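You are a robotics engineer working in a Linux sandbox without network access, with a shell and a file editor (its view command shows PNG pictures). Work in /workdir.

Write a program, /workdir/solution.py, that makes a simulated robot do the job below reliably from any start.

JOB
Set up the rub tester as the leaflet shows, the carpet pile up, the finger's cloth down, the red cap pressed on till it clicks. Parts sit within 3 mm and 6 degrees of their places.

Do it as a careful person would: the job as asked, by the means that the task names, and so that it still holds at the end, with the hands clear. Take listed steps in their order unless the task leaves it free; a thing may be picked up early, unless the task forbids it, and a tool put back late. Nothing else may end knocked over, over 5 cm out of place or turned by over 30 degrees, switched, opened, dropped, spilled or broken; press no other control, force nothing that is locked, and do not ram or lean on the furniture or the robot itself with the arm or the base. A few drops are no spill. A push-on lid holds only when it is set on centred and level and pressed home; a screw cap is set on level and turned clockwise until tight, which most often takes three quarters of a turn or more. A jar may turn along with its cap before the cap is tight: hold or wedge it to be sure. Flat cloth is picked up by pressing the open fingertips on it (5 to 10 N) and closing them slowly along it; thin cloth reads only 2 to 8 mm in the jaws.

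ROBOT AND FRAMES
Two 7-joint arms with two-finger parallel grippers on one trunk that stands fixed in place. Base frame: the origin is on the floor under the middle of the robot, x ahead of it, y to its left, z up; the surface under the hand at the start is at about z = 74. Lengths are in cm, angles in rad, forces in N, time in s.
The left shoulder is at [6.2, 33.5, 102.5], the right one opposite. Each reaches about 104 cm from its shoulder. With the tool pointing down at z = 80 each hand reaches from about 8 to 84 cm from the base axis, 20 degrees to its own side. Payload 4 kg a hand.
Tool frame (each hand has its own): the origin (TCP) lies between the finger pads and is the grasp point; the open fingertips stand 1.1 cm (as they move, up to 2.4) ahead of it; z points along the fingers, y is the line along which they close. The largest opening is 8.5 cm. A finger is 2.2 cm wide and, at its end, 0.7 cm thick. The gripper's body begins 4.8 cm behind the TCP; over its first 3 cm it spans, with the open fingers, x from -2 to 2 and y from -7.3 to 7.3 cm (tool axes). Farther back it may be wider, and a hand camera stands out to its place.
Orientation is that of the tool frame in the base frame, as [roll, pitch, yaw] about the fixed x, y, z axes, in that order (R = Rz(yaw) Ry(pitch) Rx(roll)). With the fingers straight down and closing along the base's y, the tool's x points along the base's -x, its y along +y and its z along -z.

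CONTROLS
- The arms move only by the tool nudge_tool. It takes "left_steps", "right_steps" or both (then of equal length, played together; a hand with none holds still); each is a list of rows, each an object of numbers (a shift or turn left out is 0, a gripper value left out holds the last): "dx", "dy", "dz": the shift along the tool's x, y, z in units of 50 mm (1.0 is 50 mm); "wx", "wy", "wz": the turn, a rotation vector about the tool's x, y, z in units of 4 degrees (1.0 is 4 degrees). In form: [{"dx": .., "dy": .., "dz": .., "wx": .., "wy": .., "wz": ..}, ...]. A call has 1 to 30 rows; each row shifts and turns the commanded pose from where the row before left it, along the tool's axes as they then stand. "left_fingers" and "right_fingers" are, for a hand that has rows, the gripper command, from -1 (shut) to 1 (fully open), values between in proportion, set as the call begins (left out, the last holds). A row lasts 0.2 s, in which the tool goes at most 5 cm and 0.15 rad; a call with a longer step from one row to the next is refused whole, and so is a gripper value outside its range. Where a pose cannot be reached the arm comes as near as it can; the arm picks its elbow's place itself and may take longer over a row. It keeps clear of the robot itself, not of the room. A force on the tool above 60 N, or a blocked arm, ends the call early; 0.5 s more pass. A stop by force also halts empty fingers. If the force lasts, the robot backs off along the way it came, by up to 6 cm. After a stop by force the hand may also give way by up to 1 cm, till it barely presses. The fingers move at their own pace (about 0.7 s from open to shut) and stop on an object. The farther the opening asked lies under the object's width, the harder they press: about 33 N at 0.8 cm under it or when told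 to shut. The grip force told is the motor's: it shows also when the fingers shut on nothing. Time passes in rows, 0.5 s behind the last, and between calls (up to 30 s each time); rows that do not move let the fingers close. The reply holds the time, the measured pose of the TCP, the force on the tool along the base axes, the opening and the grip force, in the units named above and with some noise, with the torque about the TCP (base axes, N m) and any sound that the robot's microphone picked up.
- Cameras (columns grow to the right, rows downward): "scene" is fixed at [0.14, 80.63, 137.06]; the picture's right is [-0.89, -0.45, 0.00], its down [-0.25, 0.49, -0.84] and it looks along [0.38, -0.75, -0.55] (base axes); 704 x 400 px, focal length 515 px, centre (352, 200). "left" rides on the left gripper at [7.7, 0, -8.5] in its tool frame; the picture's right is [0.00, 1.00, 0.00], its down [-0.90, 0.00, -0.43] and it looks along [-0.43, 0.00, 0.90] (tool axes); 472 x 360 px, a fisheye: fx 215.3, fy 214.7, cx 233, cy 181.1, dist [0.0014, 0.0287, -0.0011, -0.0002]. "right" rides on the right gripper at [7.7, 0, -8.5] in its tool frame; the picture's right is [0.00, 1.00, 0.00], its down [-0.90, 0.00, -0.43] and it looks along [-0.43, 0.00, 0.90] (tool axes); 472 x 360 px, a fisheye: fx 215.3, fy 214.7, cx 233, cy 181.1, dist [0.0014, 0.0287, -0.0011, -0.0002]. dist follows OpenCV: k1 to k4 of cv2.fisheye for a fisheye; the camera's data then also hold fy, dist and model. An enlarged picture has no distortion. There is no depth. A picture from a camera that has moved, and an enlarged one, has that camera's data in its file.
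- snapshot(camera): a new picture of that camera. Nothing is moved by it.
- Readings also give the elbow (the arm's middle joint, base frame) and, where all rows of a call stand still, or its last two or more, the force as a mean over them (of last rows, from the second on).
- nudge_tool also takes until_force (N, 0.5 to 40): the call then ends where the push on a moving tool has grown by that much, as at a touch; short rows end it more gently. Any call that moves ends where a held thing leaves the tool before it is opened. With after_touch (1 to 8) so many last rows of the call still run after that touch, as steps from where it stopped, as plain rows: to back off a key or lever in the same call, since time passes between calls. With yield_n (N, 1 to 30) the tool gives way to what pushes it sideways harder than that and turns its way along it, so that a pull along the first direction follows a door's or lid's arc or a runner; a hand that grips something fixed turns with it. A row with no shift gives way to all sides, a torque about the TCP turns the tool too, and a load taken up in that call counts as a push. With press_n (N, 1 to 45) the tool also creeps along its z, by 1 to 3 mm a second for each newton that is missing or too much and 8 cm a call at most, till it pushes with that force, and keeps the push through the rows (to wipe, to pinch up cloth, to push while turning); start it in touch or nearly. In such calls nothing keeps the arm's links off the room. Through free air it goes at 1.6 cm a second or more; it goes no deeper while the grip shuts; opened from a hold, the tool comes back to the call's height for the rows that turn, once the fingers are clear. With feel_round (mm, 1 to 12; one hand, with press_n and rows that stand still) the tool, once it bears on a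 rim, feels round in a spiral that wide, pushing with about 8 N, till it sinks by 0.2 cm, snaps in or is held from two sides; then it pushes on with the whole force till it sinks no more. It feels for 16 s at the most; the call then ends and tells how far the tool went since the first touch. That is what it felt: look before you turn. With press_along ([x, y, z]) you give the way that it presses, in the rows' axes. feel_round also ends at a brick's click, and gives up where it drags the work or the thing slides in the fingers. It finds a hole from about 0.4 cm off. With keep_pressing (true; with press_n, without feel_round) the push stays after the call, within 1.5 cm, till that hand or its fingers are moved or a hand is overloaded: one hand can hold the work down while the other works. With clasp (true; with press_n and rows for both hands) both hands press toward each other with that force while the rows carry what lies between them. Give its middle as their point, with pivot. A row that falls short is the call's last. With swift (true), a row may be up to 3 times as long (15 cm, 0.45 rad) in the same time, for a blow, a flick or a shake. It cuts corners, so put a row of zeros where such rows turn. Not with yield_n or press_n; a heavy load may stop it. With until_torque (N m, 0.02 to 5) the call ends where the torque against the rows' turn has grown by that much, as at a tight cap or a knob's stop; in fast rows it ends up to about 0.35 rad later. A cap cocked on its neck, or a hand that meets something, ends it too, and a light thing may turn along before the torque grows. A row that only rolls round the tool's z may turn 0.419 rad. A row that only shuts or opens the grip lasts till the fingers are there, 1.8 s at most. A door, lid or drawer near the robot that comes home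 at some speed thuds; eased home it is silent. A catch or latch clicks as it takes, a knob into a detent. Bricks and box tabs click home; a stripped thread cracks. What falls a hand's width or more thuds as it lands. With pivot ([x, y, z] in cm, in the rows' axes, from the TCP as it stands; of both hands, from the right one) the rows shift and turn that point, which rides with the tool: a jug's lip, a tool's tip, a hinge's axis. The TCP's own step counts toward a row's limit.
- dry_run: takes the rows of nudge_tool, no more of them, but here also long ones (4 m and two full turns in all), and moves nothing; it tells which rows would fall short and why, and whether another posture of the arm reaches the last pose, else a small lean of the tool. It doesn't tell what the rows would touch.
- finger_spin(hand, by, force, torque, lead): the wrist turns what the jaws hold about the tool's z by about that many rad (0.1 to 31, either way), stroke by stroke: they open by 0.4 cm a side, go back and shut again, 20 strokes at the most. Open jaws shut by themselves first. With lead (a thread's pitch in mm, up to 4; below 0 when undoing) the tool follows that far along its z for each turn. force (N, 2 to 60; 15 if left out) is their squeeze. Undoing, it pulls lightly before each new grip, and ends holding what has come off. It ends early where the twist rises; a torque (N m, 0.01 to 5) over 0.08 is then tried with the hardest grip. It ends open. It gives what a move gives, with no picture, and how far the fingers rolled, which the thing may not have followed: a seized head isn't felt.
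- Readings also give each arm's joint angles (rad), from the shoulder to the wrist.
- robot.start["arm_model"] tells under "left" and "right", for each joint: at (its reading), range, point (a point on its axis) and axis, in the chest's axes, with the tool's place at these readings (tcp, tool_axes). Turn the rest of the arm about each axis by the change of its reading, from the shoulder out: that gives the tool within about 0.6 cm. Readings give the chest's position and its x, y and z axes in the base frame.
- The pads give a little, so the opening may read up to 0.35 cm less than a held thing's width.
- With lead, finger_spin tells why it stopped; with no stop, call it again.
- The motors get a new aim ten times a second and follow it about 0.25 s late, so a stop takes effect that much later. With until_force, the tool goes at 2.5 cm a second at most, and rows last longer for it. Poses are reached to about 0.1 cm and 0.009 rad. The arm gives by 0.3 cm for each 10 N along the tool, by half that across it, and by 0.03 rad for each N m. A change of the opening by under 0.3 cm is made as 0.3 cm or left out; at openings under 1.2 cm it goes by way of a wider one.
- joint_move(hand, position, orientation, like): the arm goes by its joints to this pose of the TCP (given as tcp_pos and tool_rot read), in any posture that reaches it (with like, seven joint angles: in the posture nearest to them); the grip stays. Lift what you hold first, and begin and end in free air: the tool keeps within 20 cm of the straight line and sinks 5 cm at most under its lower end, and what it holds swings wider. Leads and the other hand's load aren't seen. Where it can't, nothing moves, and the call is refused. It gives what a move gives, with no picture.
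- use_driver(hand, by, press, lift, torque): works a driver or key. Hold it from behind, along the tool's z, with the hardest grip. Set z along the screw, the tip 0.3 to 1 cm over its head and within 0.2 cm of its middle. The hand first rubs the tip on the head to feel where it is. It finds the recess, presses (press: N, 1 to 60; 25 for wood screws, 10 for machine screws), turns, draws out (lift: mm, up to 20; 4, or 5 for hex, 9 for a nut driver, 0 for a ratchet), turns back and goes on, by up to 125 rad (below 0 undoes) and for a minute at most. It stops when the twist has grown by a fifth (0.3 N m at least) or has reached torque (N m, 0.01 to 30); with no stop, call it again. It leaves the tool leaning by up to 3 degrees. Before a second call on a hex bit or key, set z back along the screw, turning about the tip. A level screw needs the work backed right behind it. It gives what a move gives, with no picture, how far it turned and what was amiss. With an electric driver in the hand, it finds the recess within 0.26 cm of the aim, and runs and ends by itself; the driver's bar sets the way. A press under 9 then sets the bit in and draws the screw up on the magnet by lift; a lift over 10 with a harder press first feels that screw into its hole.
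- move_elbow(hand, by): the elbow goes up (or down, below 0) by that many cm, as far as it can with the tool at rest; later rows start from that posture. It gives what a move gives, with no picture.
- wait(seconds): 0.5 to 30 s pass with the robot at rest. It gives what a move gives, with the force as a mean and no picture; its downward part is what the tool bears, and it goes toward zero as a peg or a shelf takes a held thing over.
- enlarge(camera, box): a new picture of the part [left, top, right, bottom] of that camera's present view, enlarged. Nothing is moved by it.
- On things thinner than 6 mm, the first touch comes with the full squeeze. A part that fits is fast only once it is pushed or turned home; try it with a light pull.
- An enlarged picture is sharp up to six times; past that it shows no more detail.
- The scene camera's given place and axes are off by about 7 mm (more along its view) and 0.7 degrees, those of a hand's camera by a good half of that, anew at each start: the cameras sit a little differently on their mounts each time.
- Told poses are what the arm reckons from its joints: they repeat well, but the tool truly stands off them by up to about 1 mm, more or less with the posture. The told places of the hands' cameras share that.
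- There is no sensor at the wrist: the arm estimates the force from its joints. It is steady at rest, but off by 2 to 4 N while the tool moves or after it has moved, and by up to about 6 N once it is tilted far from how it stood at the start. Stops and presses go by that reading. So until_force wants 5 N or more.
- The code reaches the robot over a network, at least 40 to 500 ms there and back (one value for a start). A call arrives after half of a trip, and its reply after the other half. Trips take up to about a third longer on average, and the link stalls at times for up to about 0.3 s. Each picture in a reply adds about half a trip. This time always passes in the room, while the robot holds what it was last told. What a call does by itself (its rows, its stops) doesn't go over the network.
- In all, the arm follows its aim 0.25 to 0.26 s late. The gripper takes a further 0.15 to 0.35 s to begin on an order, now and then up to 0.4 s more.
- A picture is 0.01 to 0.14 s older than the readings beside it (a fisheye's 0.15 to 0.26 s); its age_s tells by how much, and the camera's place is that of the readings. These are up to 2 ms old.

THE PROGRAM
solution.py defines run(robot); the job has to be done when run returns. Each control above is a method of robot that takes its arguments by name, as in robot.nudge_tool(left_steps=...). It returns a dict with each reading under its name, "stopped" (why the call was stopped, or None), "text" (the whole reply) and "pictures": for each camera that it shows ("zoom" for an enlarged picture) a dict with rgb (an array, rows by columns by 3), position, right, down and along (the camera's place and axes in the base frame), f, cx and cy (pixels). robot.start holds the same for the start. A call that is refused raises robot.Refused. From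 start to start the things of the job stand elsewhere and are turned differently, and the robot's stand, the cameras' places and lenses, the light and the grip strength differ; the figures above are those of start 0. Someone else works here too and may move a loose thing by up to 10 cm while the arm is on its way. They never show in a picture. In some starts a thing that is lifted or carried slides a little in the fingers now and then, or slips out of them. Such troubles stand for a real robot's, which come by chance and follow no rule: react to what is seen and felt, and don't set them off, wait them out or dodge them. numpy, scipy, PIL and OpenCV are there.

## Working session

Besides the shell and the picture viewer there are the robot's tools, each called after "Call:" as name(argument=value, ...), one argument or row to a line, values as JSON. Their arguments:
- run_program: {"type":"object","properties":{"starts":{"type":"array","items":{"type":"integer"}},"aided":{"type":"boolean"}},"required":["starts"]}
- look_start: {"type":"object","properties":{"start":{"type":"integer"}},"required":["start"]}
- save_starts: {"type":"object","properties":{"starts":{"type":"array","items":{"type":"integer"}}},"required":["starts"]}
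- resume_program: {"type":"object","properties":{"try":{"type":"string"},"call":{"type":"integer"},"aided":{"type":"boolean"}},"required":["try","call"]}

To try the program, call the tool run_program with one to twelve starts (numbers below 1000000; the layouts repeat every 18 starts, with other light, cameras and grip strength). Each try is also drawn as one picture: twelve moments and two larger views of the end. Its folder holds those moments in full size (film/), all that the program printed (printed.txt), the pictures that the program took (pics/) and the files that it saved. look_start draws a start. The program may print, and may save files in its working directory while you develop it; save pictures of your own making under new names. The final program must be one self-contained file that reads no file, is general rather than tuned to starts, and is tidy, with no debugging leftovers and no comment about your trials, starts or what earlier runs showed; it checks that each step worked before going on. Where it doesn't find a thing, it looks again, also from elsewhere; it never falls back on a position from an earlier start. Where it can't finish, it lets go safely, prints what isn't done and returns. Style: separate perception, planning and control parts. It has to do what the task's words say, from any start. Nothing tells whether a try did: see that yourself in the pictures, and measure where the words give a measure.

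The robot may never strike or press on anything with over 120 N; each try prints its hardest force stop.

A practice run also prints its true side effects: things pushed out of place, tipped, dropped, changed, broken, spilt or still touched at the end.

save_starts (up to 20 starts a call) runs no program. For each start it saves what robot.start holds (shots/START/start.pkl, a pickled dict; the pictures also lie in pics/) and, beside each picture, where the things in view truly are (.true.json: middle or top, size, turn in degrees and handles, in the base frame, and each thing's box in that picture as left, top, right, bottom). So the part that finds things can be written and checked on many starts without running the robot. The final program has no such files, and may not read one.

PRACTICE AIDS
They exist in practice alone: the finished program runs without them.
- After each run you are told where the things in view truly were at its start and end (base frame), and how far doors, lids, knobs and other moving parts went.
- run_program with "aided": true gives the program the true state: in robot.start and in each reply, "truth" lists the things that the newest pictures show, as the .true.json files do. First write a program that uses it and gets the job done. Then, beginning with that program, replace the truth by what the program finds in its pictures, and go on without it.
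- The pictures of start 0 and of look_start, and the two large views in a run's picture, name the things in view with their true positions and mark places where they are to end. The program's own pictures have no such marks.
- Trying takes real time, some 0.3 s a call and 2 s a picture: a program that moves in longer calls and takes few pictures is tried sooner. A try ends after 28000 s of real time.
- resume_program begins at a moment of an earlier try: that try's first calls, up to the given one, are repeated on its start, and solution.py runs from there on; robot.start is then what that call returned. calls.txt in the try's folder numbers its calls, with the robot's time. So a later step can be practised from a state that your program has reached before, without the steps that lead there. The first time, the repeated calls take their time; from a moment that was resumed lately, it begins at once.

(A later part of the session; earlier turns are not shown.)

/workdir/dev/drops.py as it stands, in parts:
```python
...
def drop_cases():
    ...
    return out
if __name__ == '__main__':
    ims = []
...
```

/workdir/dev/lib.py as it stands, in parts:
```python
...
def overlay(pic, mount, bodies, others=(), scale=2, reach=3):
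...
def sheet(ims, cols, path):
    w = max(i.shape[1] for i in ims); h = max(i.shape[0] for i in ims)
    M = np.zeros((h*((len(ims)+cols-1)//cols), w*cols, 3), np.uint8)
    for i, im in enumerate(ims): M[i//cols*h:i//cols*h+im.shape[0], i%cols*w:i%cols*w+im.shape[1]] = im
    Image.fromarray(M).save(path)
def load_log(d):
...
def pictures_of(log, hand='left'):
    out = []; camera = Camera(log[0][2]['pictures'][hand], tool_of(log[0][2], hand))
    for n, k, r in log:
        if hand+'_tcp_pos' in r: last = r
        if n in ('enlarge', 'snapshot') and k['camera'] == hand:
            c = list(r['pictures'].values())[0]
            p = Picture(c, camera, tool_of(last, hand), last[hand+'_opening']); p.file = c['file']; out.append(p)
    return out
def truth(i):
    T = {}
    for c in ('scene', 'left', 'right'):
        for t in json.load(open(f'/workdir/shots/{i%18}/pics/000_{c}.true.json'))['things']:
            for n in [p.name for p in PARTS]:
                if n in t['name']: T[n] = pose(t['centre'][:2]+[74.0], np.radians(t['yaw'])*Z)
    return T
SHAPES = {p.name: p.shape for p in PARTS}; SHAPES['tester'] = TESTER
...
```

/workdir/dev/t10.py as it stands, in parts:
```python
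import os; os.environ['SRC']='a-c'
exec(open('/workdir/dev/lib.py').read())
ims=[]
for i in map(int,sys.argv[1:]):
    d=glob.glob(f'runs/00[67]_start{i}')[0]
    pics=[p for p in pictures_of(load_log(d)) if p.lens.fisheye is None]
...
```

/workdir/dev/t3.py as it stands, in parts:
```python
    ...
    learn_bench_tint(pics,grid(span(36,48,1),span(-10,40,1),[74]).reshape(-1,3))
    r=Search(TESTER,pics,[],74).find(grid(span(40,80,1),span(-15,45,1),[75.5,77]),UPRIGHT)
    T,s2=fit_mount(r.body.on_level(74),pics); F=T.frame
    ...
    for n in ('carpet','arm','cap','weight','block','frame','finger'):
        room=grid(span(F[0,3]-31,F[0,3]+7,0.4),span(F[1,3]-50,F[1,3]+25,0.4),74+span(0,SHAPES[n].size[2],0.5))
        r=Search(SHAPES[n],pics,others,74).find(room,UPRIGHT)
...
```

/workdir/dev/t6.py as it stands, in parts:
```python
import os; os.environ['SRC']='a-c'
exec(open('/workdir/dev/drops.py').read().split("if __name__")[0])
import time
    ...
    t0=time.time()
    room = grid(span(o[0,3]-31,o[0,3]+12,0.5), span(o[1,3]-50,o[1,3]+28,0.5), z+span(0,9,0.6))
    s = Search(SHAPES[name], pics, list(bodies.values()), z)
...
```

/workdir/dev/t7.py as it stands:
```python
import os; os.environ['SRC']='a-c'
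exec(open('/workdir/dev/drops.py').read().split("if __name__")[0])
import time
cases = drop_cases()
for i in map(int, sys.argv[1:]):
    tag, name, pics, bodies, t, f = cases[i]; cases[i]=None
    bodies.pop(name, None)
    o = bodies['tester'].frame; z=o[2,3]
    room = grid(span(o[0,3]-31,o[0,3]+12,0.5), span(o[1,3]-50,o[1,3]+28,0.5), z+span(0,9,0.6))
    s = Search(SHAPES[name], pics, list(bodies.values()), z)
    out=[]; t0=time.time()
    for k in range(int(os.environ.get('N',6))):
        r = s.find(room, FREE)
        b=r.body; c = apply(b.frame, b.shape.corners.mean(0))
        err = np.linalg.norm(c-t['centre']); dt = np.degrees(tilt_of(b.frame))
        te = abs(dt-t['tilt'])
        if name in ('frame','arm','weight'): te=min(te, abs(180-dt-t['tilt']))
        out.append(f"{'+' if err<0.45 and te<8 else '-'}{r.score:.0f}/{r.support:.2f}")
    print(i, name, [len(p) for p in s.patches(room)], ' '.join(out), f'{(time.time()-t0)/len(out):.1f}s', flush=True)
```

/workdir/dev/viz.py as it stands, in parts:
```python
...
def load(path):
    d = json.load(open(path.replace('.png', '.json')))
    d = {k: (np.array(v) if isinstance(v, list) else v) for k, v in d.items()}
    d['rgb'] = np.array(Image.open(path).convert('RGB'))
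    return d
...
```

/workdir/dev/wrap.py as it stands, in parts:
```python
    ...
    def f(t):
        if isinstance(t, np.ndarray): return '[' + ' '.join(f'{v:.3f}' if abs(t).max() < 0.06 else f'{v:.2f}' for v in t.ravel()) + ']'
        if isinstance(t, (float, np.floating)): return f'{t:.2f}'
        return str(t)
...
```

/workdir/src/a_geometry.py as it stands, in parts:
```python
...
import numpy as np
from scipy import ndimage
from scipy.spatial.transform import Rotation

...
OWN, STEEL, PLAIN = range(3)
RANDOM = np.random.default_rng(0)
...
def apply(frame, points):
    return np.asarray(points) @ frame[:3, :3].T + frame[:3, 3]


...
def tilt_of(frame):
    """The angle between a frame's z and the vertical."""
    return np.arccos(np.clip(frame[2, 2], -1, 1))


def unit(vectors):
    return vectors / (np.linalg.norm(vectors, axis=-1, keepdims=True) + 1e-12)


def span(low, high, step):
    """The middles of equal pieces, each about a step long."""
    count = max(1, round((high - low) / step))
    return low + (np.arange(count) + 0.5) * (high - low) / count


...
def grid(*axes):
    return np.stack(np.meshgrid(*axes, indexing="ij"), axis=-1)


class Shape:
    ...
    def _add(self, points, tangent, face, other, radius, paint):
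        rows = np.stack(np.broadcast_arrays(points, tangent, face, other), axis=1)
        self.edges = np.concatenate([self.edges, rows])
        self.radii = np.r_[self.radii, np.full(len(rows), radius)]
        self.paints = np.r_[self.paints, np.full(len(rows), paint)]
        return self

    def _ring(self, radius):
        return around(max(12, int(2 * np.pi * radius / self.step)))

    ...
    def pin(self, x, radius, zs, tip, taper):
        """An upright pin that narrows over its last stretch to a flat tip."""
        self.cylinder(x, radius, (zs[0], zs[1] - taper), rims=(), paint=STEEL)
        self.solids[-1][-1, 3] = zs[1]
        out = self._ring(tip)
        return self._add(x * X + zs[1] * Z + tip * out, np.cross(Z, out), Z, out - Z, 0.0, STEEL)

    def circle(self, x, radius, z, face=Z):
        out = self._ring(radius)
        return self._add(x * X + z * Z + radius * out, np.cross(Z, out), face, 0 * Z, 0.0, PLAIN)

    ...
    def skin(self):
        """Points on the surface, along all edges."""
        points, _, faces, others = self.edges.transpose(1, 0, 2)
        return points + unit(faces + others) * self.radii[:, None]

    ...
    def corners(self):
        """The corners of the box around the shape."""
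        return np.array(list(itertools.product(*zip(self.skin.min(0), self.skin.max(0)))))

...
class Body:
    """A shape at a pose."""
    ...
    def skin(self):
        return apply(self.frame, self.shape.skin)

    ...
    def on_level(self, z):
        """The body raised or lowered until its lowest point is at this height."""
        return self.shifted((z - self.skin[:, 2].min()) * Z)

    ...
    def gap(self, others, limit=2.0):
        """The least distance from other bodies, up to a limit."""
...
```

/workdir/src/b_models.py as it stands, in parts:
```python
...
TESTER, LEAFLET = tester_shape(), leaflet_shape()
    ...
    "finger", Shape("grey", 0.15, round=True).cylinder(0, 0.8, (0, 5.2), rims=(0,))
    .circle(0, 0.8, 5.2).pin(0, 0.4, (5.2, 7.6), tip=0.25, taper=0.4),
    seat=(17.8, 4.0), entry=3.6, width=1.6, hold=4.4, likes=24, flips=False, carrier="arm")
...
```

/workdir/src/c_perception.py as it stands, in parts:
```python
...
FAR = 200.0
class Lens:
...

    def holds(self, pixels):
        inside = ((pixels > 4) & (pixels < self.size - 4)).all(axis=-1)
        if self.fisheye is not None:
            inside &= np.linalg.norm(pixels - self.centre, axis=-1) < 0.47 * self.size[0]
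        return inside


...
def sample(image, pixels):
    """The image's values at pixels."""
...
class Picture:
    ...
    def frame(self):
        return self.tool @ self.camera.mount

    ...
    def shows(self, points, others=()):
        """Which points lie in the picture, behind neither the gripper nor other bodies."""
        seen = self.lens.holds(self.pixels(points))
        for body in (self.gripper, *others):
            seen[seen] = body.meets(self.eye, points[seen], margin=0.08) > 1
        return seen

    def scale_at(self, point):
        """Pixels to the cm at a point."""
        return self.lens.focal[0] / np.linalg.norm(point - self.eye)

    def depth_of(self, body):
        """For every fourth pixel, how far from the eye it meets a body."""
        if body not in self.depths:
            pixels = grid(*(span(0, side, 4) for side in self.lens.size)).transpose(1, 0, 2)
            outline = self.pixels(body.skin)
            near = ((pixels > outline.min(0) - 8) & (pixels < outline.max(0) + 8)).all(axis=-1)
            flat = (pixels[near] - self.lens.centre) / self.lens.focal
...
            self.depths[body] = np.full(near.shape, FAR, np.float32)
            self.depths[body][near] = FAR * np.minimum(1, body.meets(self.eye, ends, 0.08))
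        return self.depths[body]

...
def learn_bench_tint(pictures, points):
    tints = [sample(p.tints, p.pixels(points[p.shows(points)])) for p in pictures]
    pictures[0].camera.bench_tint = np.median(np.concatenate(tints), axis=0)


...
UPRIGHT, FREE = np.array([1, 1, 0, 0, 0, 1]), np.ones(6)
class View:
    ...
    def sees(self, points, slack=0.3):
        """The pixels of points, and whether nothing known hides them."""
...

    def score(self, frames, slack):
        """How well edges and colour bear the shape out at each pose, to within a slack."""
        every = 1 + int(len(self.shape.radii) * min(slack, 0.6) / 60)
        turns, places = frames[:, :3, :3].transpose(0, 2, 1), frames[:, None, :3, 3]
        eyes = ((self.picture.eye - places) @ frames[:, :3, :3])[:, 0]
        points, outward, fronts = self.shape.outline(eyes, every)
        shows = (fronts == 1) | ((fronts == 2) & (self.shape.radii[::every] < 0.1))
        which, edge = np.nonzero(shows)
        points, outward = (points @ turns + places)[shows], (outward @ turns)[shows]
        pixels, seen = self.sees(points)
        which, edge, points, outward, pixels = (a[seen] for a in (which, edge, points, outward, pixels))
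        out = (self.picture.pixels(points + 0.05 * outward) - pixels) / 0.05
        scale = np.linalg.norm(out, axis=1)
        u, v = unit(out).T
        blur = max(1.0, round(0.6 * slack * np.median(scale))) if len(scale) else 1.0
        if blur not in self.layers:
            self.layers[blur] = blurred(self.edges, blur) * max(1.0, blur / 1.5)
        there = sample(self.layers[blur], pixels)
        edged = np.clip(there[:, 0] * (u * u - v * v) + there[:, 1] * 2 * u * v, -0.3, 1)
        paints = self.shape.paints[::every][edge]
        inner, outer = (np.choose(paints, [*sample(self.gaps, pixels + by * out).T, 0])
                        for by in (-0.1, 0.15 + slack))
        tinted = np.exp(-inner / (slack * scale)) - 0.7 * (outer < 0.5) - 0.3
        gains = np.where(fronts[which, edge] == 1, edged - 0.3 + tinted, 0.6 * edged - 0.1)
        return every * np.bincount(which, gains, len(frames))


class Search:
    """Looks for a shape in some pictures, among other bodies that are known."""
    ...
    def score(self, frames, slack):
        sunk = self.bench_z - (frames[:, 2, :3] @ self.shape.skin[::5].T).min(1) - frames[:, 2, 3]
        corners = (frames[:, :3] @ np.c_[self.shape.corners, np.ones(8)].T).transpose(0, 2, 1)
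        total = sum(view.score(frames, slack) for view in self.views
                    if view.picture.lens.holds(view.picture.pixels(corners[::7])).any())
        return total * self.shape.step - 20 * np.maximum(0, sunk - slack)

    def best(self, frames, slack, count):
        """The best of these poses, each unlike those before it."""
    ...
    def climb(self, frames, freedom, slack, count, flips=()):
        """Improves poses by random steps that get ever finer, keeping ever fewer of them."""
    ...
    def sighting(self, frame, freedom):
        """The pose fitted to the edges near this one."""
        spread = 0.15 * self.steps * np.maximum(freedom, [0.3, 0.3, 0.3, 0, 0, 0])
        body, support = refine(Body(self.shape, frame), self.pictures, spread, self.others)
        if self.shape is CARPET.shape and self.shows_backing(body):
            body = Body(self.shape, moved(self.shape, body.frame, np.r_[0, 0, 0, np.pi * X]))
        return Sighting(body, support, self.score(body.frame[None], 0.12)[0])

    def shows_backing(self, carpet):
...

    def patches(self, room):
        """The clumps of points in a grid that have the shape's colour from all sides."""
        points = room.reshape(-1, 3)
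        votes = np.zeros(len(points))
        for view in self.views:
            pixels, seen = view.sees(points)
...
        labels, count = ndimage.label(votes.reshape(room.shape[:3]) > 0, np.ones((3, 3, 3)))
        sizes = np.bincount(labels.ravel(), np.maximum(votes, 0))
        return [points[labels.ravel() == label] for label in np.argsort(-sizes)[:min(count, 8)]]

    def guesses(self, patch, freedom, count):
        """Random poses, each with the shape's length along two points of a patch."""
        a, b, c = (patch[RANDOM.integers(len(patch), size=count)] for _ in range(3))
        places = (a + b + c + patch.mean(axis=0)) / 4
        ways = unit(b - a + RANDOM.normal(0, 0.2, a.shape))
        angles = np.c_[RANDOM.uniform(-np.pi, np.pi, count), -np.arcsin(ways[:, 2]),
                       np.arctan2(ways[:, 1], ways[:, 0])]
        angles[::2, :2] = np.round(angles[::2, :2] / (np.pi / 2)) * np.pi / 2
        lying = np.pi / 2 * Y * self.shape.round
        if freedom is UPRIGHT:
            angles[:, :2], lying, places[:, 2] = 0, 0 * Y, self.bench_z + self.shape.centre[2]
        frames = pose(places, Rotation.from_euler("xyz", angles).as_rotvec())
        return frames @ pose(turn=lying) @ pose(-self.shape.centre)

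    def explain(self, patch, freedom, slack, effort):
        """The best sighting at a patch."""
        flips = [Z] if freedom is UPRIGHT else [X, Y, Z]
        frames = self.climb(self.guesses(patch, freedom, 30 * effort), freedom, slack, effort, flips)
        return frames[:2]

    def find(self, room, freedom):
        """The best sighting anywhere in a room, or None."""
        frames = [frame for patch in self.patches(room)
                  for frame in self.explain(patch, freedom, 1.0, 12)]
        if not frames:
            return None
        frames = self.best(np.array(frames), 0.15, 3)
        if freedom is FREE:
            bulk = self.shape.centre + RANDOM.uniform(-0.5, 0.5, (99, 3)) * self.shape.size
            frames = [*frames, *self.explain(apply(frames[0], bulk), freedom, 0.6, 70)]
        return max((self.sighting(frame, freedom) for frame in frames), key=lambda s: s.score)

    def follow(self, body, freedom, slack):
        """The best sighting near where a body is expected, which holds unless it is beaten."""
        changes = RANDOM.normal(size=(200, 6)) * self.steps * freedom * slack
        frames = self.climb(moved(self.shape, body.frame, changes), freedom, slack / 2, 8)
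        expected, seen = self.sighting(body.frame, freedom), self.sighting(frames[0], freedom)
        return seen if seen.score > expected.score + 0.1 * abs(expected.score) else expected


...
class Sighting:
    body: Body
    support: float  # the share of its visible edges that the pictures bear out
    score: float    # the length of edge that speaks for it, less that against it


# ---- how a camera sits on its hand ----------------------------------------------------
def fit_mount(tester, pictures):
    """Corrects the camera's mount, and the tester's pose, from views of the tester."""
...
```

View /workdir/pics/a.png

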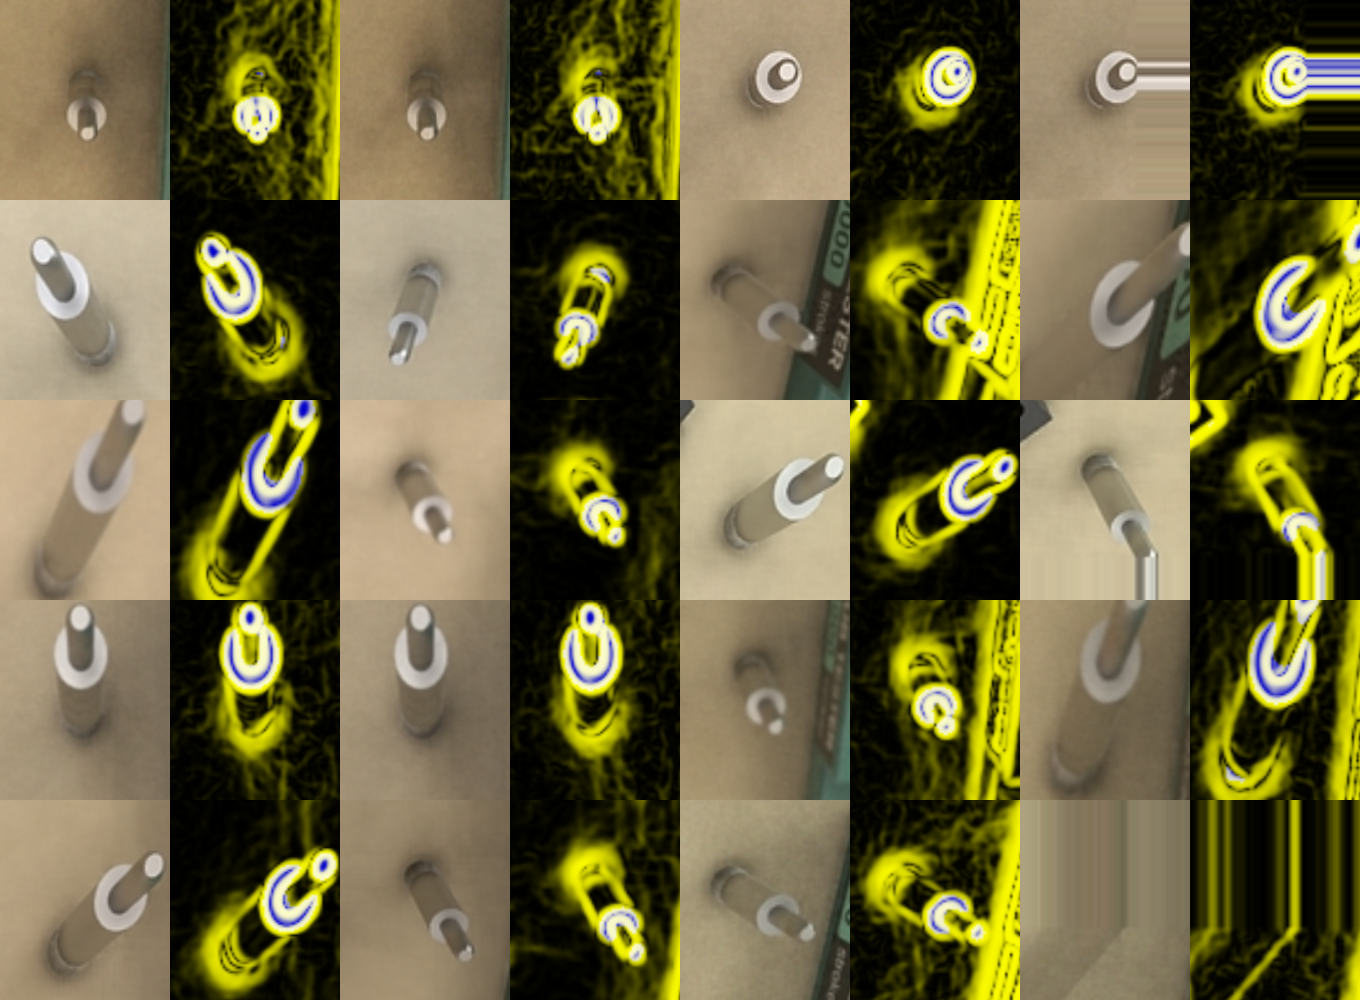

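```bash
cd /workdir && python3 - <<'EOF'
p='src/a_geometry.py'; s=open(p).read()
s=s.replace('''        out = self._ring(tip)
        return self._add(x * X + zs[1] * Z + tip * out, np.cross(Z, out), Z, out - Z, 0.0, STEEL)
''','''        return self.lid(x, tip, zs[1])

    def lid(self, x, radius, z):
        """The bright top of a round piece of steel."""
        out = self._ring(radius)
        return self._add(x * X + z * Z + radius * out, np.cross(Z, out), Z, out - Z, 0.0, STEEL)
''')
s=s.replace("from scipy import ndimage\n","")
open(p,'w').write(s)
p='src/b_models.py'; s=open(p).read()
s=s.replace(".circle(0, 0.8, 5.2)",".lid(0, 0.8, 5.2)")
open(p,'w').write(s)
p='src/c_perception.py'; s=open(p).read()
s=s.replace('''        gains = np.where(fronts''','''        mirrors = (paints == STEEL) | (self.shape.colour == "grey")
        tinted = np.where(mirrors, np.maximum(tinted, 0), tinted)
        gains = np.where(fronts''')
old=s[s.index("    def patches(self, room):"):s.index("    def guesses(")]
new='''    def patches(self, room):
        """Clumps of the points in a room that have the shape's colour from all sides."""
        votes = np.zeros(len(room))
        for view in self.views:
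            pixels, seen = view.sees(room)
            ways = room - view.picture.eye
            seen &= room[:, 0] + ways[:, 0] * (self.bench_z - room[:, 2]) / ways[:, 2] > room[0, 0]
            votes += seen * np.where(sample(view.gaps, pixels)[:, OWN] < 2, 1, -1.5)
        points = room[votes > 0][np.argsort(-votes[votes > 0])]
        radius, patches = 0.6 * np.linalg.norm(self.shape.size), []
        while len(points) and len(patches) < 40:
            near = np.linalg.norm(points - points[0], axis=1) < radius
            near |= np.linalg.norm(points - points[near].mean(axis=0), axis=1) < radius
            patches.append(points[near])
            points = points[~near]
        return patches

'''
s=s.replace(old,new)
old=s[s.index("    def explain(self, patch"):s.index("    def follow(")]
new='''    def find(self, room, freedom):
        """The best sighting anywhere in a room, or None."""
        flips = [Z] if freedom is UPRIGHT else [X, Y, Z]
        groups = [self.guesses(patch, freedom, 300) for patch in self.patches(room)]
        if not groups:
            return None
        groups.sort(key=lambda frames: -self.score(frames, 0.6).max())
        frames = [self.climb(frames, freedom, 0.8, 12, flips) for frames in groups[:6]]
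        frames = self.best(np.concatenate(frames), 0.15, 3)
        if freedom is FREE:
            bulk = self.shape.centre + RANDOM.uniform(-0.5, 0.5, (99, 3)) * self.shape.size
            others = self.guesses(apply(frames[0], bulk), freedom, 2000)
            frames = [*frames, *self.climb(others, freedom, 0.6, 70, flips)]
        return max((self.sighting(frame, freedom) for frame in frames), key=lambda s: s.score)

'''
s=s.replace(old,new)
open(p,'w').write(s)
import re
for p in ('dev/t3.py','dev/t6.py','dev/t7.py'):
    s=open(p).read()
    s=s.replace("z+span(0,9,0.6))","z+span(0,9,0.6)).reshape(-1,3)").replace("size[2],0.5))","size[2],0.5)).reshape(-1,3)").replace("[75.5,77]),","[75.5,77]).reshape(-1,3),").replace("[len(p) for p in s.patches(room)]","len(s.patches(room))")
    open(p,'w').write(s)
EOF
(python3 dev/t7.py 20 23 32 33 28 40 24 36 > /tmp/t7.txt &) ; python3 dev/t3.py 0 1 2 3 4 5 6 7 8 9 10 11 12 13 14 15 16 17 | sed 's/|.*blo/| blo/'; cat /tmp/t7.txt
```

```text
0 tester [53.5 26.9] -90.0 0.91 0.89 2.2 | blo 0.2 1.00 55; fra 0.2 0.79 104; fin 0.1 0.93 23; 13.5
1 tester [58.8 31.7] -89.9 0.92 0.94 2.0 | blo 0.5 0.95 50; fra 0.5 0.90 143; fin 0.5 0.88 21; 15.0
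2 tester [63.6 27.5] -89.8 0.76 0.93 1.9 | blo 0.5 0.91 55; fra 0.5 0.95 245; fin 0.5 0.97 35; 15.7
3 tester [57.9 36.6] -90.0 0.95 0.95 2.6 | blo 0.7 0.97 51; fra 0.6 0.99 140; fin 0.6 0.97 42; 16.8
4 tester [53.2 26.8] -90.1 0.91 0.89 3.6 | blo 0.4 0.99 31; fra 0.4 0.97 131; fin 0.3 0.94 22; 18.3
5 tester [68.7 26.3] -90.1 0.67 0.92 2.2 | blo 0.7 0.97 31; fra 0.7 0.99 176; fin 0.7 0.95 12; 14.8
6 tester [68.5 31.5] -90.0 0.69 0.92 1.7 | blo 0.5 0.94 40; fra 0.5 0.95 218; fin 52.9 0.87 13 BAD; 16.5
7 tester [63.6 27. ] -90.1 0.91 0.92 1.9 | blo 0.1 0.97 23; fra 0.1 0.95 197; fin 0.1 0.95 22; 17.1
8 tester [58.5 27.6] -90.0 0.72 0.92 2.3 | blo 0.5 0.96 29; fra 0.6 1.00 155; fin 0.6 0.96 48; 16.9
9 tester [68.7 26.9] -90.0 0.92 0.93 1.7 | blo 0.1 0.96 26; fra 0.2 0.93 167; fin 39.8 0.84 9 BAD; 16.2
10 tester [58.8 27. ] -90.0 0.93 0.92 1.8 | blo 0.3 0.91 81; fra 0.3 0.94 138; fin 0.3 0.95 41; 17.3
11 tester [69.  27.1] -90.0 0.83 0.94 1.9 | blo 0.5 0.92 70; fra 0.5 0.96 245; fin 0.4 0.95 21; 14.9
12 tester [53.4 27.5] -90.0 0.84 0.87 3.0 | blo 0.7 0.93 60; fra 0.6 0.99 93; fin 0.6 0.93 43; 16.8
13 tester [58.4 32.3] -90.0 0.9 0.91 1.9 | blo 0.3 0.96 57; fra 0.2 1.00 160; fin 0.3 0.90 22; 15.8
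14 tester [64.1 31.8] -90.0 0.92 0.93 2.0 | blo 0.6 0.87 32; fra 0.7 1.00 245; fin 0.6 0.98 23; 16.9
15 tester [63.4 26.9] -90.1 0.94 0.95 2.1 | blo 0.2 0.99 35; fra 0.2 0.82 82; fin 0.2 0.87 11; 16.5
16 tester [68.4 32. ] -89.9 0.89 0.92 2.1 | blo 0.2 0.96 26; fra 0.1 0.95 263; fin 54.0 0.85 12 BAD; 14.1
17 tester [53.3 27. ] -90.0 0.85 0.85 2.3 | blo 0.2 0.95 60; fra 0.2 0.84 135; fin 0.2 0.85 17; 14.3
20 block 35 +54/0.93 -56/0.78 +54/0.93 +54/0.93 +54/0.93 +54/0.92 8.7s
23 block 31 +90/0.95 +90/0.95 +90/0.95 +90/0.95 +90/0.95 +90/0.95 11.4s
32 finger 31 +54/0.91 +54/0.91 +54/0.93 +54/0.91 +54/0.91 +54/0.92 9.8s
33 cap 4 +45/0.95 +45/0.94 +45/0.95 +45/0.95 +45/0.94 +45/0.94 8.8s
```

```bash
cd /workdir && cat /tmp/t7.txt | tail -4; cat > dev/t11.py <<'EOF'
import os; os.environ['SRC']='a-c'
exec(open('/workdir/dev/lib.py').read())
ims=[]
for i in map(int,sys.argv[1:]):
    d=glob.glob(f'runs/00[67]_start{i}')[0]
    pics=[p for p in pictures_of(load_log(d)) if p.lens.fisheye is None]
    learn_bench_tint(pics,grid(span(36,48,1),span(-10,40,1),[74]).reshape(-1,3))
    r=Search(TESTER,pics,[],74).find(grid(span(40,80,1),span(-15,45,1),[75.5,77]).reshape(-1,3),UPRIGHT)
    T,s2=fit_mount(r.body.on_level(74),pics); F=T.frame
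    tr=truth(i); others=[T]+[Body(SHAPES[n],f) for n,f in tr.items() if n!='finger']
    room=grid(span(F[0,3]-31,F[0,3]+7,0.4),span(F[1,3]-50,F[1,3]+25,0.4),74+span(0,7.6,0.5)).reshape(-1,3)
    s=Search(SHAPES['finger'],pics,others,74); r=s.find(room,UPRIGHT)
    t=s.follow(Body(SHAPES['finger'],tr['finger']),UPRIGHT,0.6)
    for q in (r,t):
        print(i,np.round(q.body.frame[:3,3],1),round(q.support,2),round(q.score),[round(v.score(q.body.frame[None],0.12)[0]*.15) for v in s.views])
        c=q.body.middle
        for p in sorted(pics,key=lambda p: np.linalg.norm(p.pixels(c)-236))[:2]:
            k=150/(p.scale_at(c)*6)
            ims.append(cv2.getRectSubPix(overlay(p,p.camera.mount,[q.body],others,scale=k),(300,300),tuple(map(float,p.pixels(c)*k))))
sheet(ims,4,'/workdir/pics/a.png')
for i in range(18):
    tr=truth(i); print(i, {n:np.round(f[:2,3]).astype(int).tolist() for n,f in tr.items()})
EOF
python3 dev/t11.py 6 9 16
```

```text
23 block 31 +90/0.95 +90/0.95 +90/0.95 +90/0.95 +90/0.95 +90/0.95 11.4s
32 finger 31 +54/0.91 +54/0.91 +54/0.93 +54/0.91 +54/0.91 +54/0.92 9.8s
33 cap 4 +45/0.95 +45/0.94 +45/0.95 +45/0.95 +45/0.94 +45/0.94 8.8s
28 finger 36 -32/0.58 +31/0.61 +31/0.60 -34/0.55 -33/0.56 -31/0.57 8.5s
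6 [59.3 30.5 73.9] 0.83 13 [0, 6, 0, 7, 0, 0]
6 [59.3 30.5 73.9] 0.83 13 [0, 6, 0, 6, 0, 0]
9 [ 43.8 -24.4  74. ] 0.83 9 [0, 0, 0, 0, 5, 4]
9 [59.6 12.1 74. ] 0.93 9 [0, 0, 0, 9, 0, 0]
16 [ 44.1 -18.5  74. ] 0.86 12 [0, 0, 0, 0, 5, 6]
16 [58.  33.5 74. ] 0.93 9 [0, 8, 0, 1, 0, 0]
0 {'carpet': [47, -12], 'frame': [30, -2], 'block': [39, 34], 'arm': [30, 26], 'finger': [44, 9], 'weight': [45, 40], 'cap': [26, 19]}
1 {'carpet': [44, -2], 'frame': [43, 13], 'block': [48, 44], 'arm': [36, 40], 'finger': [50, 27], 'weight': [59, 41], 'cap': [36, 25]}
2 {'carpet': [57, -9], 'frame': [43, -2], 'block': [48, 40], 'arm': [41, 32], 'finger': [47, 19], 'weight': [56, 38], 'cap': [39, 15]}
3 {'carpet': [54, -3], 'frame': [40, 14], 'block': [41, 44], 'arm': [32, 33], 'finger': [42, 21], 'weight': [58, 52], 'cap': [46, 22]}
4 {'carpet': [38, 12], 'frame': [41, -8], 'block': [53, 38], 'arm': [32, 45], 'finger': [38, 26], 'weight': [29, 15], 'cap': [29, 6]}
5 {'carpet': [63, -12], 'frame': [47, -1], 'block': [56, 36], 'arm': [44, 32], 'finger': [58, 11], 'weight': [59, 17], 'cap': [49, 31]}
6 {'carpet': [62, -7], 'frame': [47, -4], 'block': [54, 20], 'arm': [47, 37], 'finger': [59, 31], 'weight': [48, 13], 'cap': [42, 19]}
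7 {'carpet': [56, -8], 'frame': [40, -6], 'block': [54, 39], 'arm': [40, 22], 'finger': [51, 31], 'weight': [51, 10], 'cap': [44, 40]}
8 {'carpet': [48, -1], 'frame': [37, 0], 'block': [52, 39], 'arm': [36, 29], 'finger': [45, 29], 'weight': [50, 16], 'cap': [44, 15]}
9 {'carpet': [55, 0], 'frame': [44, -12], 'block': [54, 43], 'arm': [48, 20], 'finger': [60, 12], 'weight': [56, 32], 'cap': [45, 0]}
10 {'carpet': [55, -11], 'frame': [36, -4], 'block': [42, 27], 'arm': [34, 22], 'finger': [41, 21], 'weight': [49, 8], 'cap': [54, 41]}
11 {'carpet': [54, -4], 'frame': [43, -1], 'block': [48, 26], 'arm': [48, 43], 'finger': [54, 24], 'weight': [55, 14], 'cap': [48, 14]}
12 {'carpet': [48, -11], 'frame': [35, -11], 'block': [44, 42], 'arm': [32, 33], 'finger': [44, 26], 'weight': [42, 7], 'cap': [33, 14]}
13 {'carpet': [46, 1], 'frame': [36, 6], 'block': [44, 44], 'arm': [34, 28], 'finger': [50, 31], 'weight': [44, 16], 'cap': [43, 28]}
14 {'carpet': [56, -8], 'frame': [42, -1], 'block': [50, 46], 'arm': [41, 38], 'finger': [53, 26], 'weight': [58, 41], 'cap': [47, 22]}
15 {'carpet': [50, 2], 'frame': [55, -14], 'block': [57, 38], 'arm': [40, 24], 'finger': [54, 18], 'weight': [49, 15], 'cap': [56, 29]}
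16 {'carpet': [63, -3], 'frame': [46, 0], 'block': [59, 44], 'arm': [46, 37], 'finger': [58, 34], 'weight': [52, 14], 'cap': [58, 24]}
17 {'carpet': [38, -12], 'frame': [32, 4], 'block': [39, 29], 'arm': [32, 34], 'finger': [39, 20], 'weight': [44, 11], 'cap': [47, 41]}
```

View /workdir/pics/a.png

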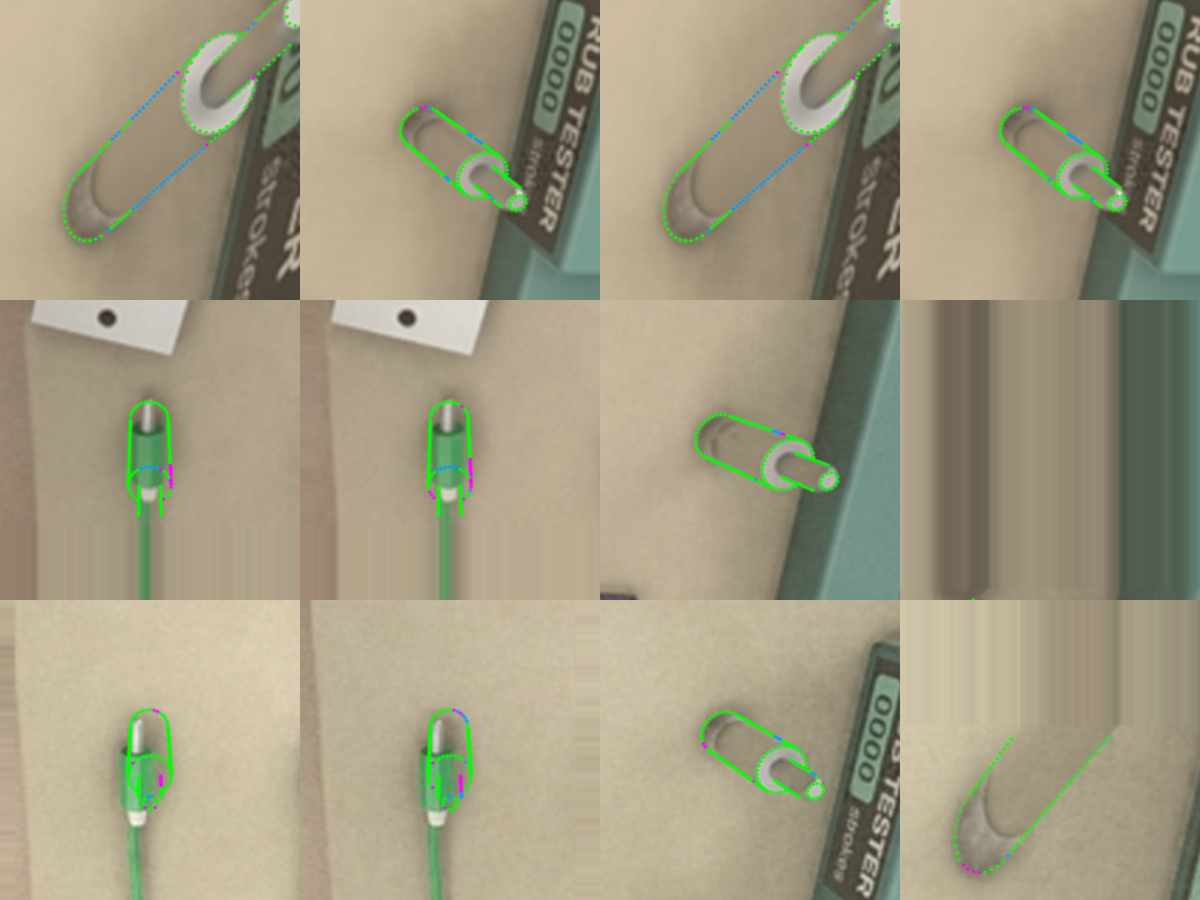

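```bash
cd /workdir && python3 - <<'EOF'
p='src/c_perception.py'; s=open(p).read()
old=s[s.index("        paints = self.shape.paints[::every][edge]"):s.index("        gains = np.where(fronts")]
new='''        paints, radii = self.shape.paints[::every][edge], self.shape.radii[::every][edge, None]
        mirrors = ((paints == STEEL) | (self.shape.colour == "grey")) & (radii[:, 0] > 0.1)
        inner, outer = (np.choose(paints, [*sample(self.gaps, pixels + by * out).T, 0])
                        for by in (-0.1 - 0.3 * radii * mirrors[:, None], 0.15 + slack))
        tinted = np.exp(-inner / (slack * scale)) - 0.7 * (outer < 0.5) - 0.3
        tinted = np.where(mirrors, np.maximum(tinted, 0), tinted)
'''
s=s.replace(old,new)
open(p,'w').write(s)
EOF
(N=4 python3 dev/t7.py 28 40 24 36 32 20 10 > /tmp/t7.txt &) ; python3 dev/t3.py 1 5 6 9 15 16 17 0 | sed 's/|.*blo/| blo/'; sleep 120; cat /tmp/t7.txt
```

```text
1 tester [58.8 31.7] -89.9 0.92 0.94 2.3 | blo 0.5 0.95 50; fra 0.5 0.97 140; fin 0.5 0.88 20; 17.5
5 tester [68.7 26.3] -90.1 0.67 0.92 1.8 | blo 0.7 0.97 31; fra 0.7 0.99 176; fin 0.7 0.97 11; 14.6
6 tester [68.5 31.5] -90.0 0.72 0.92 1.6 | blo 0.5 0.94 40; fra 0.5 0.95 218; fin 0.5 0.84 12; 15.6
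9 tester [68.6 26.9] -90.0 0.92 0.93 2.4 | blo 0.1 0.96 26; fra 0.2 0.94 164; fin 0.2 0.91 8; 17.6
15 tester [63.4 26.9] -90.1 0.94 0.95 2.1 | blo 0.2 0.99 35; fra 0.2 0.81 82; fin 0.2 0.88 11; 15.4
16 tester [68.4 32. ] -89.9 0.89 0.92 1.7 | blo 0.2 0.96 26; fra 0.1 0.95 263; fin 54.6 0.80 9 BAD; 11.7
17 tester [53.3 27. ] -90.0 0.84 0.85 2.4 | blo 0.2 0.95 61; fra 0.2 0.84 135; fin 0.2 0.85 17; 14.2
0 tester [53.5 26.9] -90.0 0.91 0.89 2.0 | blo 0.2 1.00 55; fra 0.2 0.79 103; fin 0.1 0.93 22; 13.5
28 finger 36 +39/0.60 +39/0.62 +39/0.60 +39/0.63 11.7s
40 finger 34 +44/0.85 +44/0.84 +44/0.84 +44/0.84 9.2s
24 finger 29 +45/0.69 +45/0.71 +45/0.69 +46/0.67 7.7s
36 finger 35 +49/0.68 +48/0.71 +48/0.69 +48/0.67 6.7s
32 finger 31 +56/0.91 +56/0.92 +56/0.91 +56/0.92 6.3s
20 block 35 +55/0.93 +55/0.93 +55/0.93 +55/0.93 5.6s
10 frame 8 +103/0.92 +103/0.92 +103/0.92 +103/0.93 5.1s
36 finger 35 +44/0.68 +44/0.71 +44/0.70 +45/0.75 +44/0.67 -44/0.61 12.0s
```

```bash
cd /workdir && python3 - <<'EOF'
p='src/c_perception.py'; s=open(p).read()
s=s.replace('''    def holds(self, pixels):''','''    def rays(self, pixels):
        flat = (pixels - self.centre) / self.focal
        if self.fisheye is None:
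            return unit(np.c_[flat, np.ones(len(flat))])
        angle = bent = np.linalg.norm(flat, axis=1, keepdims=True)
        for _ in range(3):
            angle = bent / np.polyval(np.r_[self.fisheye[::-1], 1], angle ** 2)
        return np.c_[unit(flat) * np.sin(angle), np.cos(angle)]

    def holds(self, pixels):''')
s=s.replace('''            flat = (pixels[near] - self.lens.centre) / self.lens.focal
            ends = apply(self.frame, FAR * unit(np.c_[flat, np.ones(len(flat))]))
''','''            ends = apply(self.frame, FAR * self.lens.rays(pixels[near]))
''')
s=s.replace('''        """How well edges and colour bear the shape out at each pose, to within a slack."""
''','''        """For each pose: how well edges and colour bear it out, and how much of it shows."""
''')
s=s.replace("        return every * np.bincount(which, gains, len(frames))\n","""        sums = [np.bincount(which, weights, len(frames)) for weights in (gains, outlined)]
        return every * self.shape.step * np.array(sums)
""")
s=s.replace("        gains = np.where(fronts[which, edge] == 1, ","        outlined = fronts[which, edge] == 1\n        gains = np.where(outlined, ")
s=s.replace("total = sum(view.score(frames, slack) for view","total = sum(view.score(frames, slack)[0] for view")
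s=s.replace("return total * self.shape.step - 20","return total - 20")
s=s.replace('''        return Sighting(body, support, self.score(body.frame[None], 0.12)[0])
''','''        return Sighting(body, support, *self.judge(body, 0.12))

    def judge(self, body, slack):
        """The score of one pose, and the length of its outline that the pictures show."""
        return sum(view.score(body.frame[None], slack)[:, 0] for view in self.views)
''')
s=s.replace('''    score: float    # the length of edge that speaks for it, less that against it
''','''    score: float    # the length of edge that speaks for it, less that against it
    shown: float    # the length of its outline that was in view
''')
open(p,'w').write(s)
EOF
cat > dev/t12.py <<'EOF'
import os; os.environ['SRC']='a-c'
exec(open('/workdir/dev/drops.py').read().split("if __name__")[0])
cases = drop_cases()
for i in range(int(sys.argv[1]), len(cases), 2):
    tag, name, pics, bodies, t, f = cases[i]; cases[i]=None
    bodies.pop(name, None)
    o = bodies['tester'].frame; z=o[2,3]
    room = grid(span(o[0,3]-31,o[0,3]+12,0.5), span(o[1,3]-50,o[1,3]+28,0.5), z+span(0,9,0.6)).reshape(-1,3)
    r = Search(SHAPES[name], pics, list(bodies.values()), z).find(room, FREE)
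    b=r.body; c = apply(b.frame, b.shape.corners.mean(0))
    err = np.linalg.norm(c-t['centre']); dt = np.degrees(tilt_of(b.frame)); te = abs(dt-t['tilt'])
    if name in ('frame','arm','weight'): te=min(te, abs(180-dt-t['tilt']))
    n = Search(SHAPES[name], pics, list(bodies.values())+[b], z).find(room, FREE)
    print(name, i, 'OK ' if err<0.45 and te<8 else 'BAD', f"err {err:.2f} {te:.0f} sup {r.support:.2f} sc {r.score:.0f} ag {r.score/r.shown:.2f} low {b.skin[:,2].min()-z:.2f} | null", n and f"sup {n.support:.2f} sc {n.score:.0f} ag {n.score/(n.shown+1e-6):.2f} gap {n.body.gap(list(bodies.values())+[b]):.1f} low {n.body.skin[:,2].min()-z:.1f}", flush=True)
EOF
(python3 dev/t12.py 0 > /tmp/a.txt &); python3 dev/t12.py 1 > /tmp/b.txt; sleep 20; sort /tmp/a.txt /tmp/b.txt; python3 - <<'EOF'
import json
for c in ('scene','right'):
    for t in json.load(open(f'/workdir/shots/0/pics/000_{c}.true.json'))['things']:
        if not any(k in t['name'] for k in ('carpet','frame','block','arm','cap','finger','weight')): print(t['name'],t.get('centre'),t.get('size'),t.get('yaw'))
EOF
```

```text
arm 27 OK  err 0.15 1 sup 1.00 sc 231 ag 1.06 low 1.42 | null None
arm 31 OK  err 0.06 1 sup 0.95 sc 171 ag 0.76 low -0.05 | null sup 0.73 sc 5 ag 0.04 gap -0.7 low -0.3
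arm 35 OK  err 0.06 0 sup 1.00 sc 208 ag 1.02 low 0.09 | null None
arm 39 OK  err 0.04 1 sup 1.00 sc 303 ag 1.14 low 0.02 | null sup 0.40 sc -53 ag -0.31 gap 0.3 low 0.7
arm 43 OK  err 0.09 2 sup 1.00 sc 232 ag 0.99 low 4.94 | null None
block 11 OK  err 0.12 0 sup 0.92 sc 74 ag 0.69 low -0.08 | null sup 0.72 sc 42 ag 0.64 gap 2.0 low 4.0
block 14 OK  err 0.13 3 sup 0.99 sc 94 ag 0.79 low -0.23 | null sup 0.44 sc 20 ag 0.20 gap 2.0 low -0.3
block 17 OK  err 0.20 3 sup 0.99 sc 93 ag 0.74 low -0.23 | null sup 0.37 sc 18 ag 0.26 gap 2.0 low 5.2
block 2 OK  err 0.12 3 sup 0.98 sc 104 ag 0.85 low -0.16 | null sup 0.62 sc 14 ag 0.43 gap 2.0 low 1.1
block 20 OK  err 0.09 0 sup 0.93 sc 55 ag 0.79 low -0.01 | null sup 0.85 sc 57 ag 1.02 gap 2.0 low 6.0
block 23 OK  err 0.06 4 sup 0.95 sc 92 ag 0.76 low -0.18 | null sup 0.74 sc 42 ag 0.64 gap 2.0 low 5.4
block 45 OK  err 0.09 0 sup 0.97 sc 74 ag 0.70 low 0.00 | null sup 0.54 sc 23 ag 0.46 gap 2.0 low 1.2
block 5 OK  err 0.13 3 sup 0.99 sc 100 ag 0.85 low -0.17 | null sup 0.75 sc 34 ag 0.78 gap 2.0 low 3.8
block 8 OK  err 0.10 3 sup 0.99 sc 76 ag 0.87 low -0.20 | null sup 0.39 sc -11 ag -0.12 gap 2.0 low 2.1
cap 25 BAD err 0.25 177 sup 0.84 sc 39 ag 0.72 low 4.76 | null sup 0.58 sc -2 ag -0.11 gap 2.0 low 7.2
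cap 29 BAD err 0.26 177 sup 0.88 sc 39 ag 0.66 low -0.32 | null None
cap 33 OK  err 0.08 3 sup 0.94 sc 45 ag 0.88 low -0.09 | null None
cap 37 OK  err 0.13 6 sup 0.91 sc 39 ag 0.91 low -0.18 | null sup 0.54 sc -2 ag -0.18 gap 2.0 low 7.1
cap 41 OK  err 0.13 6 sup 1.00 sc 39 ag 1.11 low -0.17 | null sup 0.77 sc 2 ag 0.23 gap 2.0 low 6.2
carpet 0 OK  err 0.13 4 sup 0.99 sc 99 ag 0.86 low 2.76 | null sup 0.87 sc -8 ag -0.29 gap -0.5 low -0.3
carpet 12 OK  err 0.19 1 sup 1.00 sc 102 ag 0.90 low 3.05 | null sup 0.90 sc 23 ag 0.66 gap 0.1 low 0.8
carpet 15 OK  err 0.40 3 sup 1.00 sc 156 ag 1.09 low -0.32 | null sup 0.86 sc 35 ag 0.54 gap 2.0 low 0.5
carpet 18 OK  err 0.06 5 sup 0.99 sc 76 ag 0.68 low -0.03 | null sup 0.89 sc 16 ag 0.37 gap 2.0 low -0.1
carpet 21 OK  err 0.25 1 sup 1.00 sc 131 ag 1.01 low -0.13 | null sup 0.83 sc 13 ag 0.40 gap 2.0 low 0.2
carpet 3 OK  err 0.26 0 sup 1.00 sc 135 ag 1.04 low -0.12 | null sup 0.97 sc 15 ag 0.87 gap 2.0 low 2.2
carpet 44 OK  err 0.16 2 sup 0.80 sc 94 ag 0.72 low 0.06 | null sup 0.82 sc 3 ag 0.04 gap 2.0 low -0.4
carpet 6 OK  err 0.30 1 sup 1.00 sc 105 ag 0.99 low -0.20 | null sup 0.88 sc 12 ag 0.74 gap 2.0 low -0.1
carpet 9 OK  err 0.13 3 sup 0.99 sc 107 ag 0.85 low 3.40 | null sup 0.71 sc -5 ag -0.11 gap -0.5 low -0.6
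finger 24 OK  err 0.21 5 sup 0.69 sc 46 ag 0.74 low -0.29 | null sup 0.65 sc 15 ag 0.63 gap 2.0 low 4.0
finger 28 OK  err 0.14 1 sup 0.60 sc 39 ag 0.70 low -0.05 | null sup 0.71 sc 17 ag 0.43 gap 2.0 low 0.1
finger 32 OK  err 0.10 0 sup 0.91 sc 56 ag 0.81 low 3.01 | null sup 0.76 sc 19 ag 0.44 gap 2.0 low 2.5
finger 36 BAD err 0.24 12 sup 0.63 sc 51 ag 0.77 low -0.44 | null sup 0.78 sc 17 ag 0.38 gap 2.0 low -0.0
finger 40 OK  err 0.05 1 sup 0.84 sc 44 ag 0.69 low 0.05 | null sup 0.65 sc 23 ag 0.51 gap 2.0 low -0.3
frame 1 OK  err 0.07 0 sup 1.00 sc 291 ag 1.05 low 0.03 | null sup 0.77 sc 50 ag 0.33 gap 0.1 low 0.0
frame 10 OK  err 0.21 1 sup 0.93 sc 103 ag 0.65 low 0.01 | null sup 0.92 sc 55 ag 0.60 gap 2.0 low -0.3
frame 13 OK  err 0.03 1 sup 1.00 sc 292 ag 1.05 low -0.08 | null sup 0.77 sc 55 ag 0.36 gap 1.4 low 0.7
frame 16 OK  err 0.14 0 sup 1.00 sc 296 ag 1.07 low 0.00 | null sup 0.46 sc 66 ag 0.81 gap 2.0 low 1.6
frame 19 OK  err 0.06 2 sup 0.98 sc 264 ag 0.98 low -0.12 | null sup 0.70 sc 53 ag 0.25 gap 2.0 low -0.0
frame 22 OK  err 0.05 1 sup 0.93 sc 262 ag 0.92 low -0.03 | null sup 0.70 sc 66 ag 0.42 gap 1.2 low -0.1
frame 4 OK  err 0.11 1 sup 1.00 sc 282 ag 0.98 low -0.03 | null sup 0.66 sc 71 ag 0.45 gap 2.0 low -0.2
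frame 7 OK  err 0.14 0 sup 0.97 sc 267 ag 0.94 low 0.00 | null sup 0.49 sc 52 ag 0.54 gap 2.0 low 0.6
weight 26 OK  err 0.07 2 sup 0.98 sc 64 ag 0.88 low -0.11 | null None
weight 30 OK  err 0.08 1 sup 0.92 sc 87 ag 1.16 low 2.99 | null None
weight 34 OK  err 0.05 3 sup 0.90 sc 75 ag 1.05 low 4.91 | null None
weight 38 OK  err 0.07 3 sup 0.93 sc 72 ag 1.02 low 2.92 | null None
weight 42 OK  err 0.11 3 sup 0.91 sc 77 ag 1.07 low 0.88 | null None
green tube plug [36.6, -25.3, 74.7] [1.5, 1.5, 4.8] 179.0
yellow tube plug [44.6, -25.3, 74.7] [1.5, 1.5, 4.8] 179.0
green tube plug [28.6, -25.3, 74.7] [1.5, 1.5, 4.8] 179.0
leaflet [72.3, 10.2, 87.3] [42.0, 19.3, 26.5] -94.0
green tube plug [36.6, -25.3, 74.7] [1.5, 1.5, 4.8] 179.0
yellow tube plug [44.6, -25.3, 74.7] [1.5, 1.5, 4.8] 179.0
green tube plug [28.6, -25.3, 74.7] [1.5, 1.5, 4.8] 179.0
leaflet [72.3, 10.2, 87.3] [42.0, 19.3, 26.5] -94.0
```

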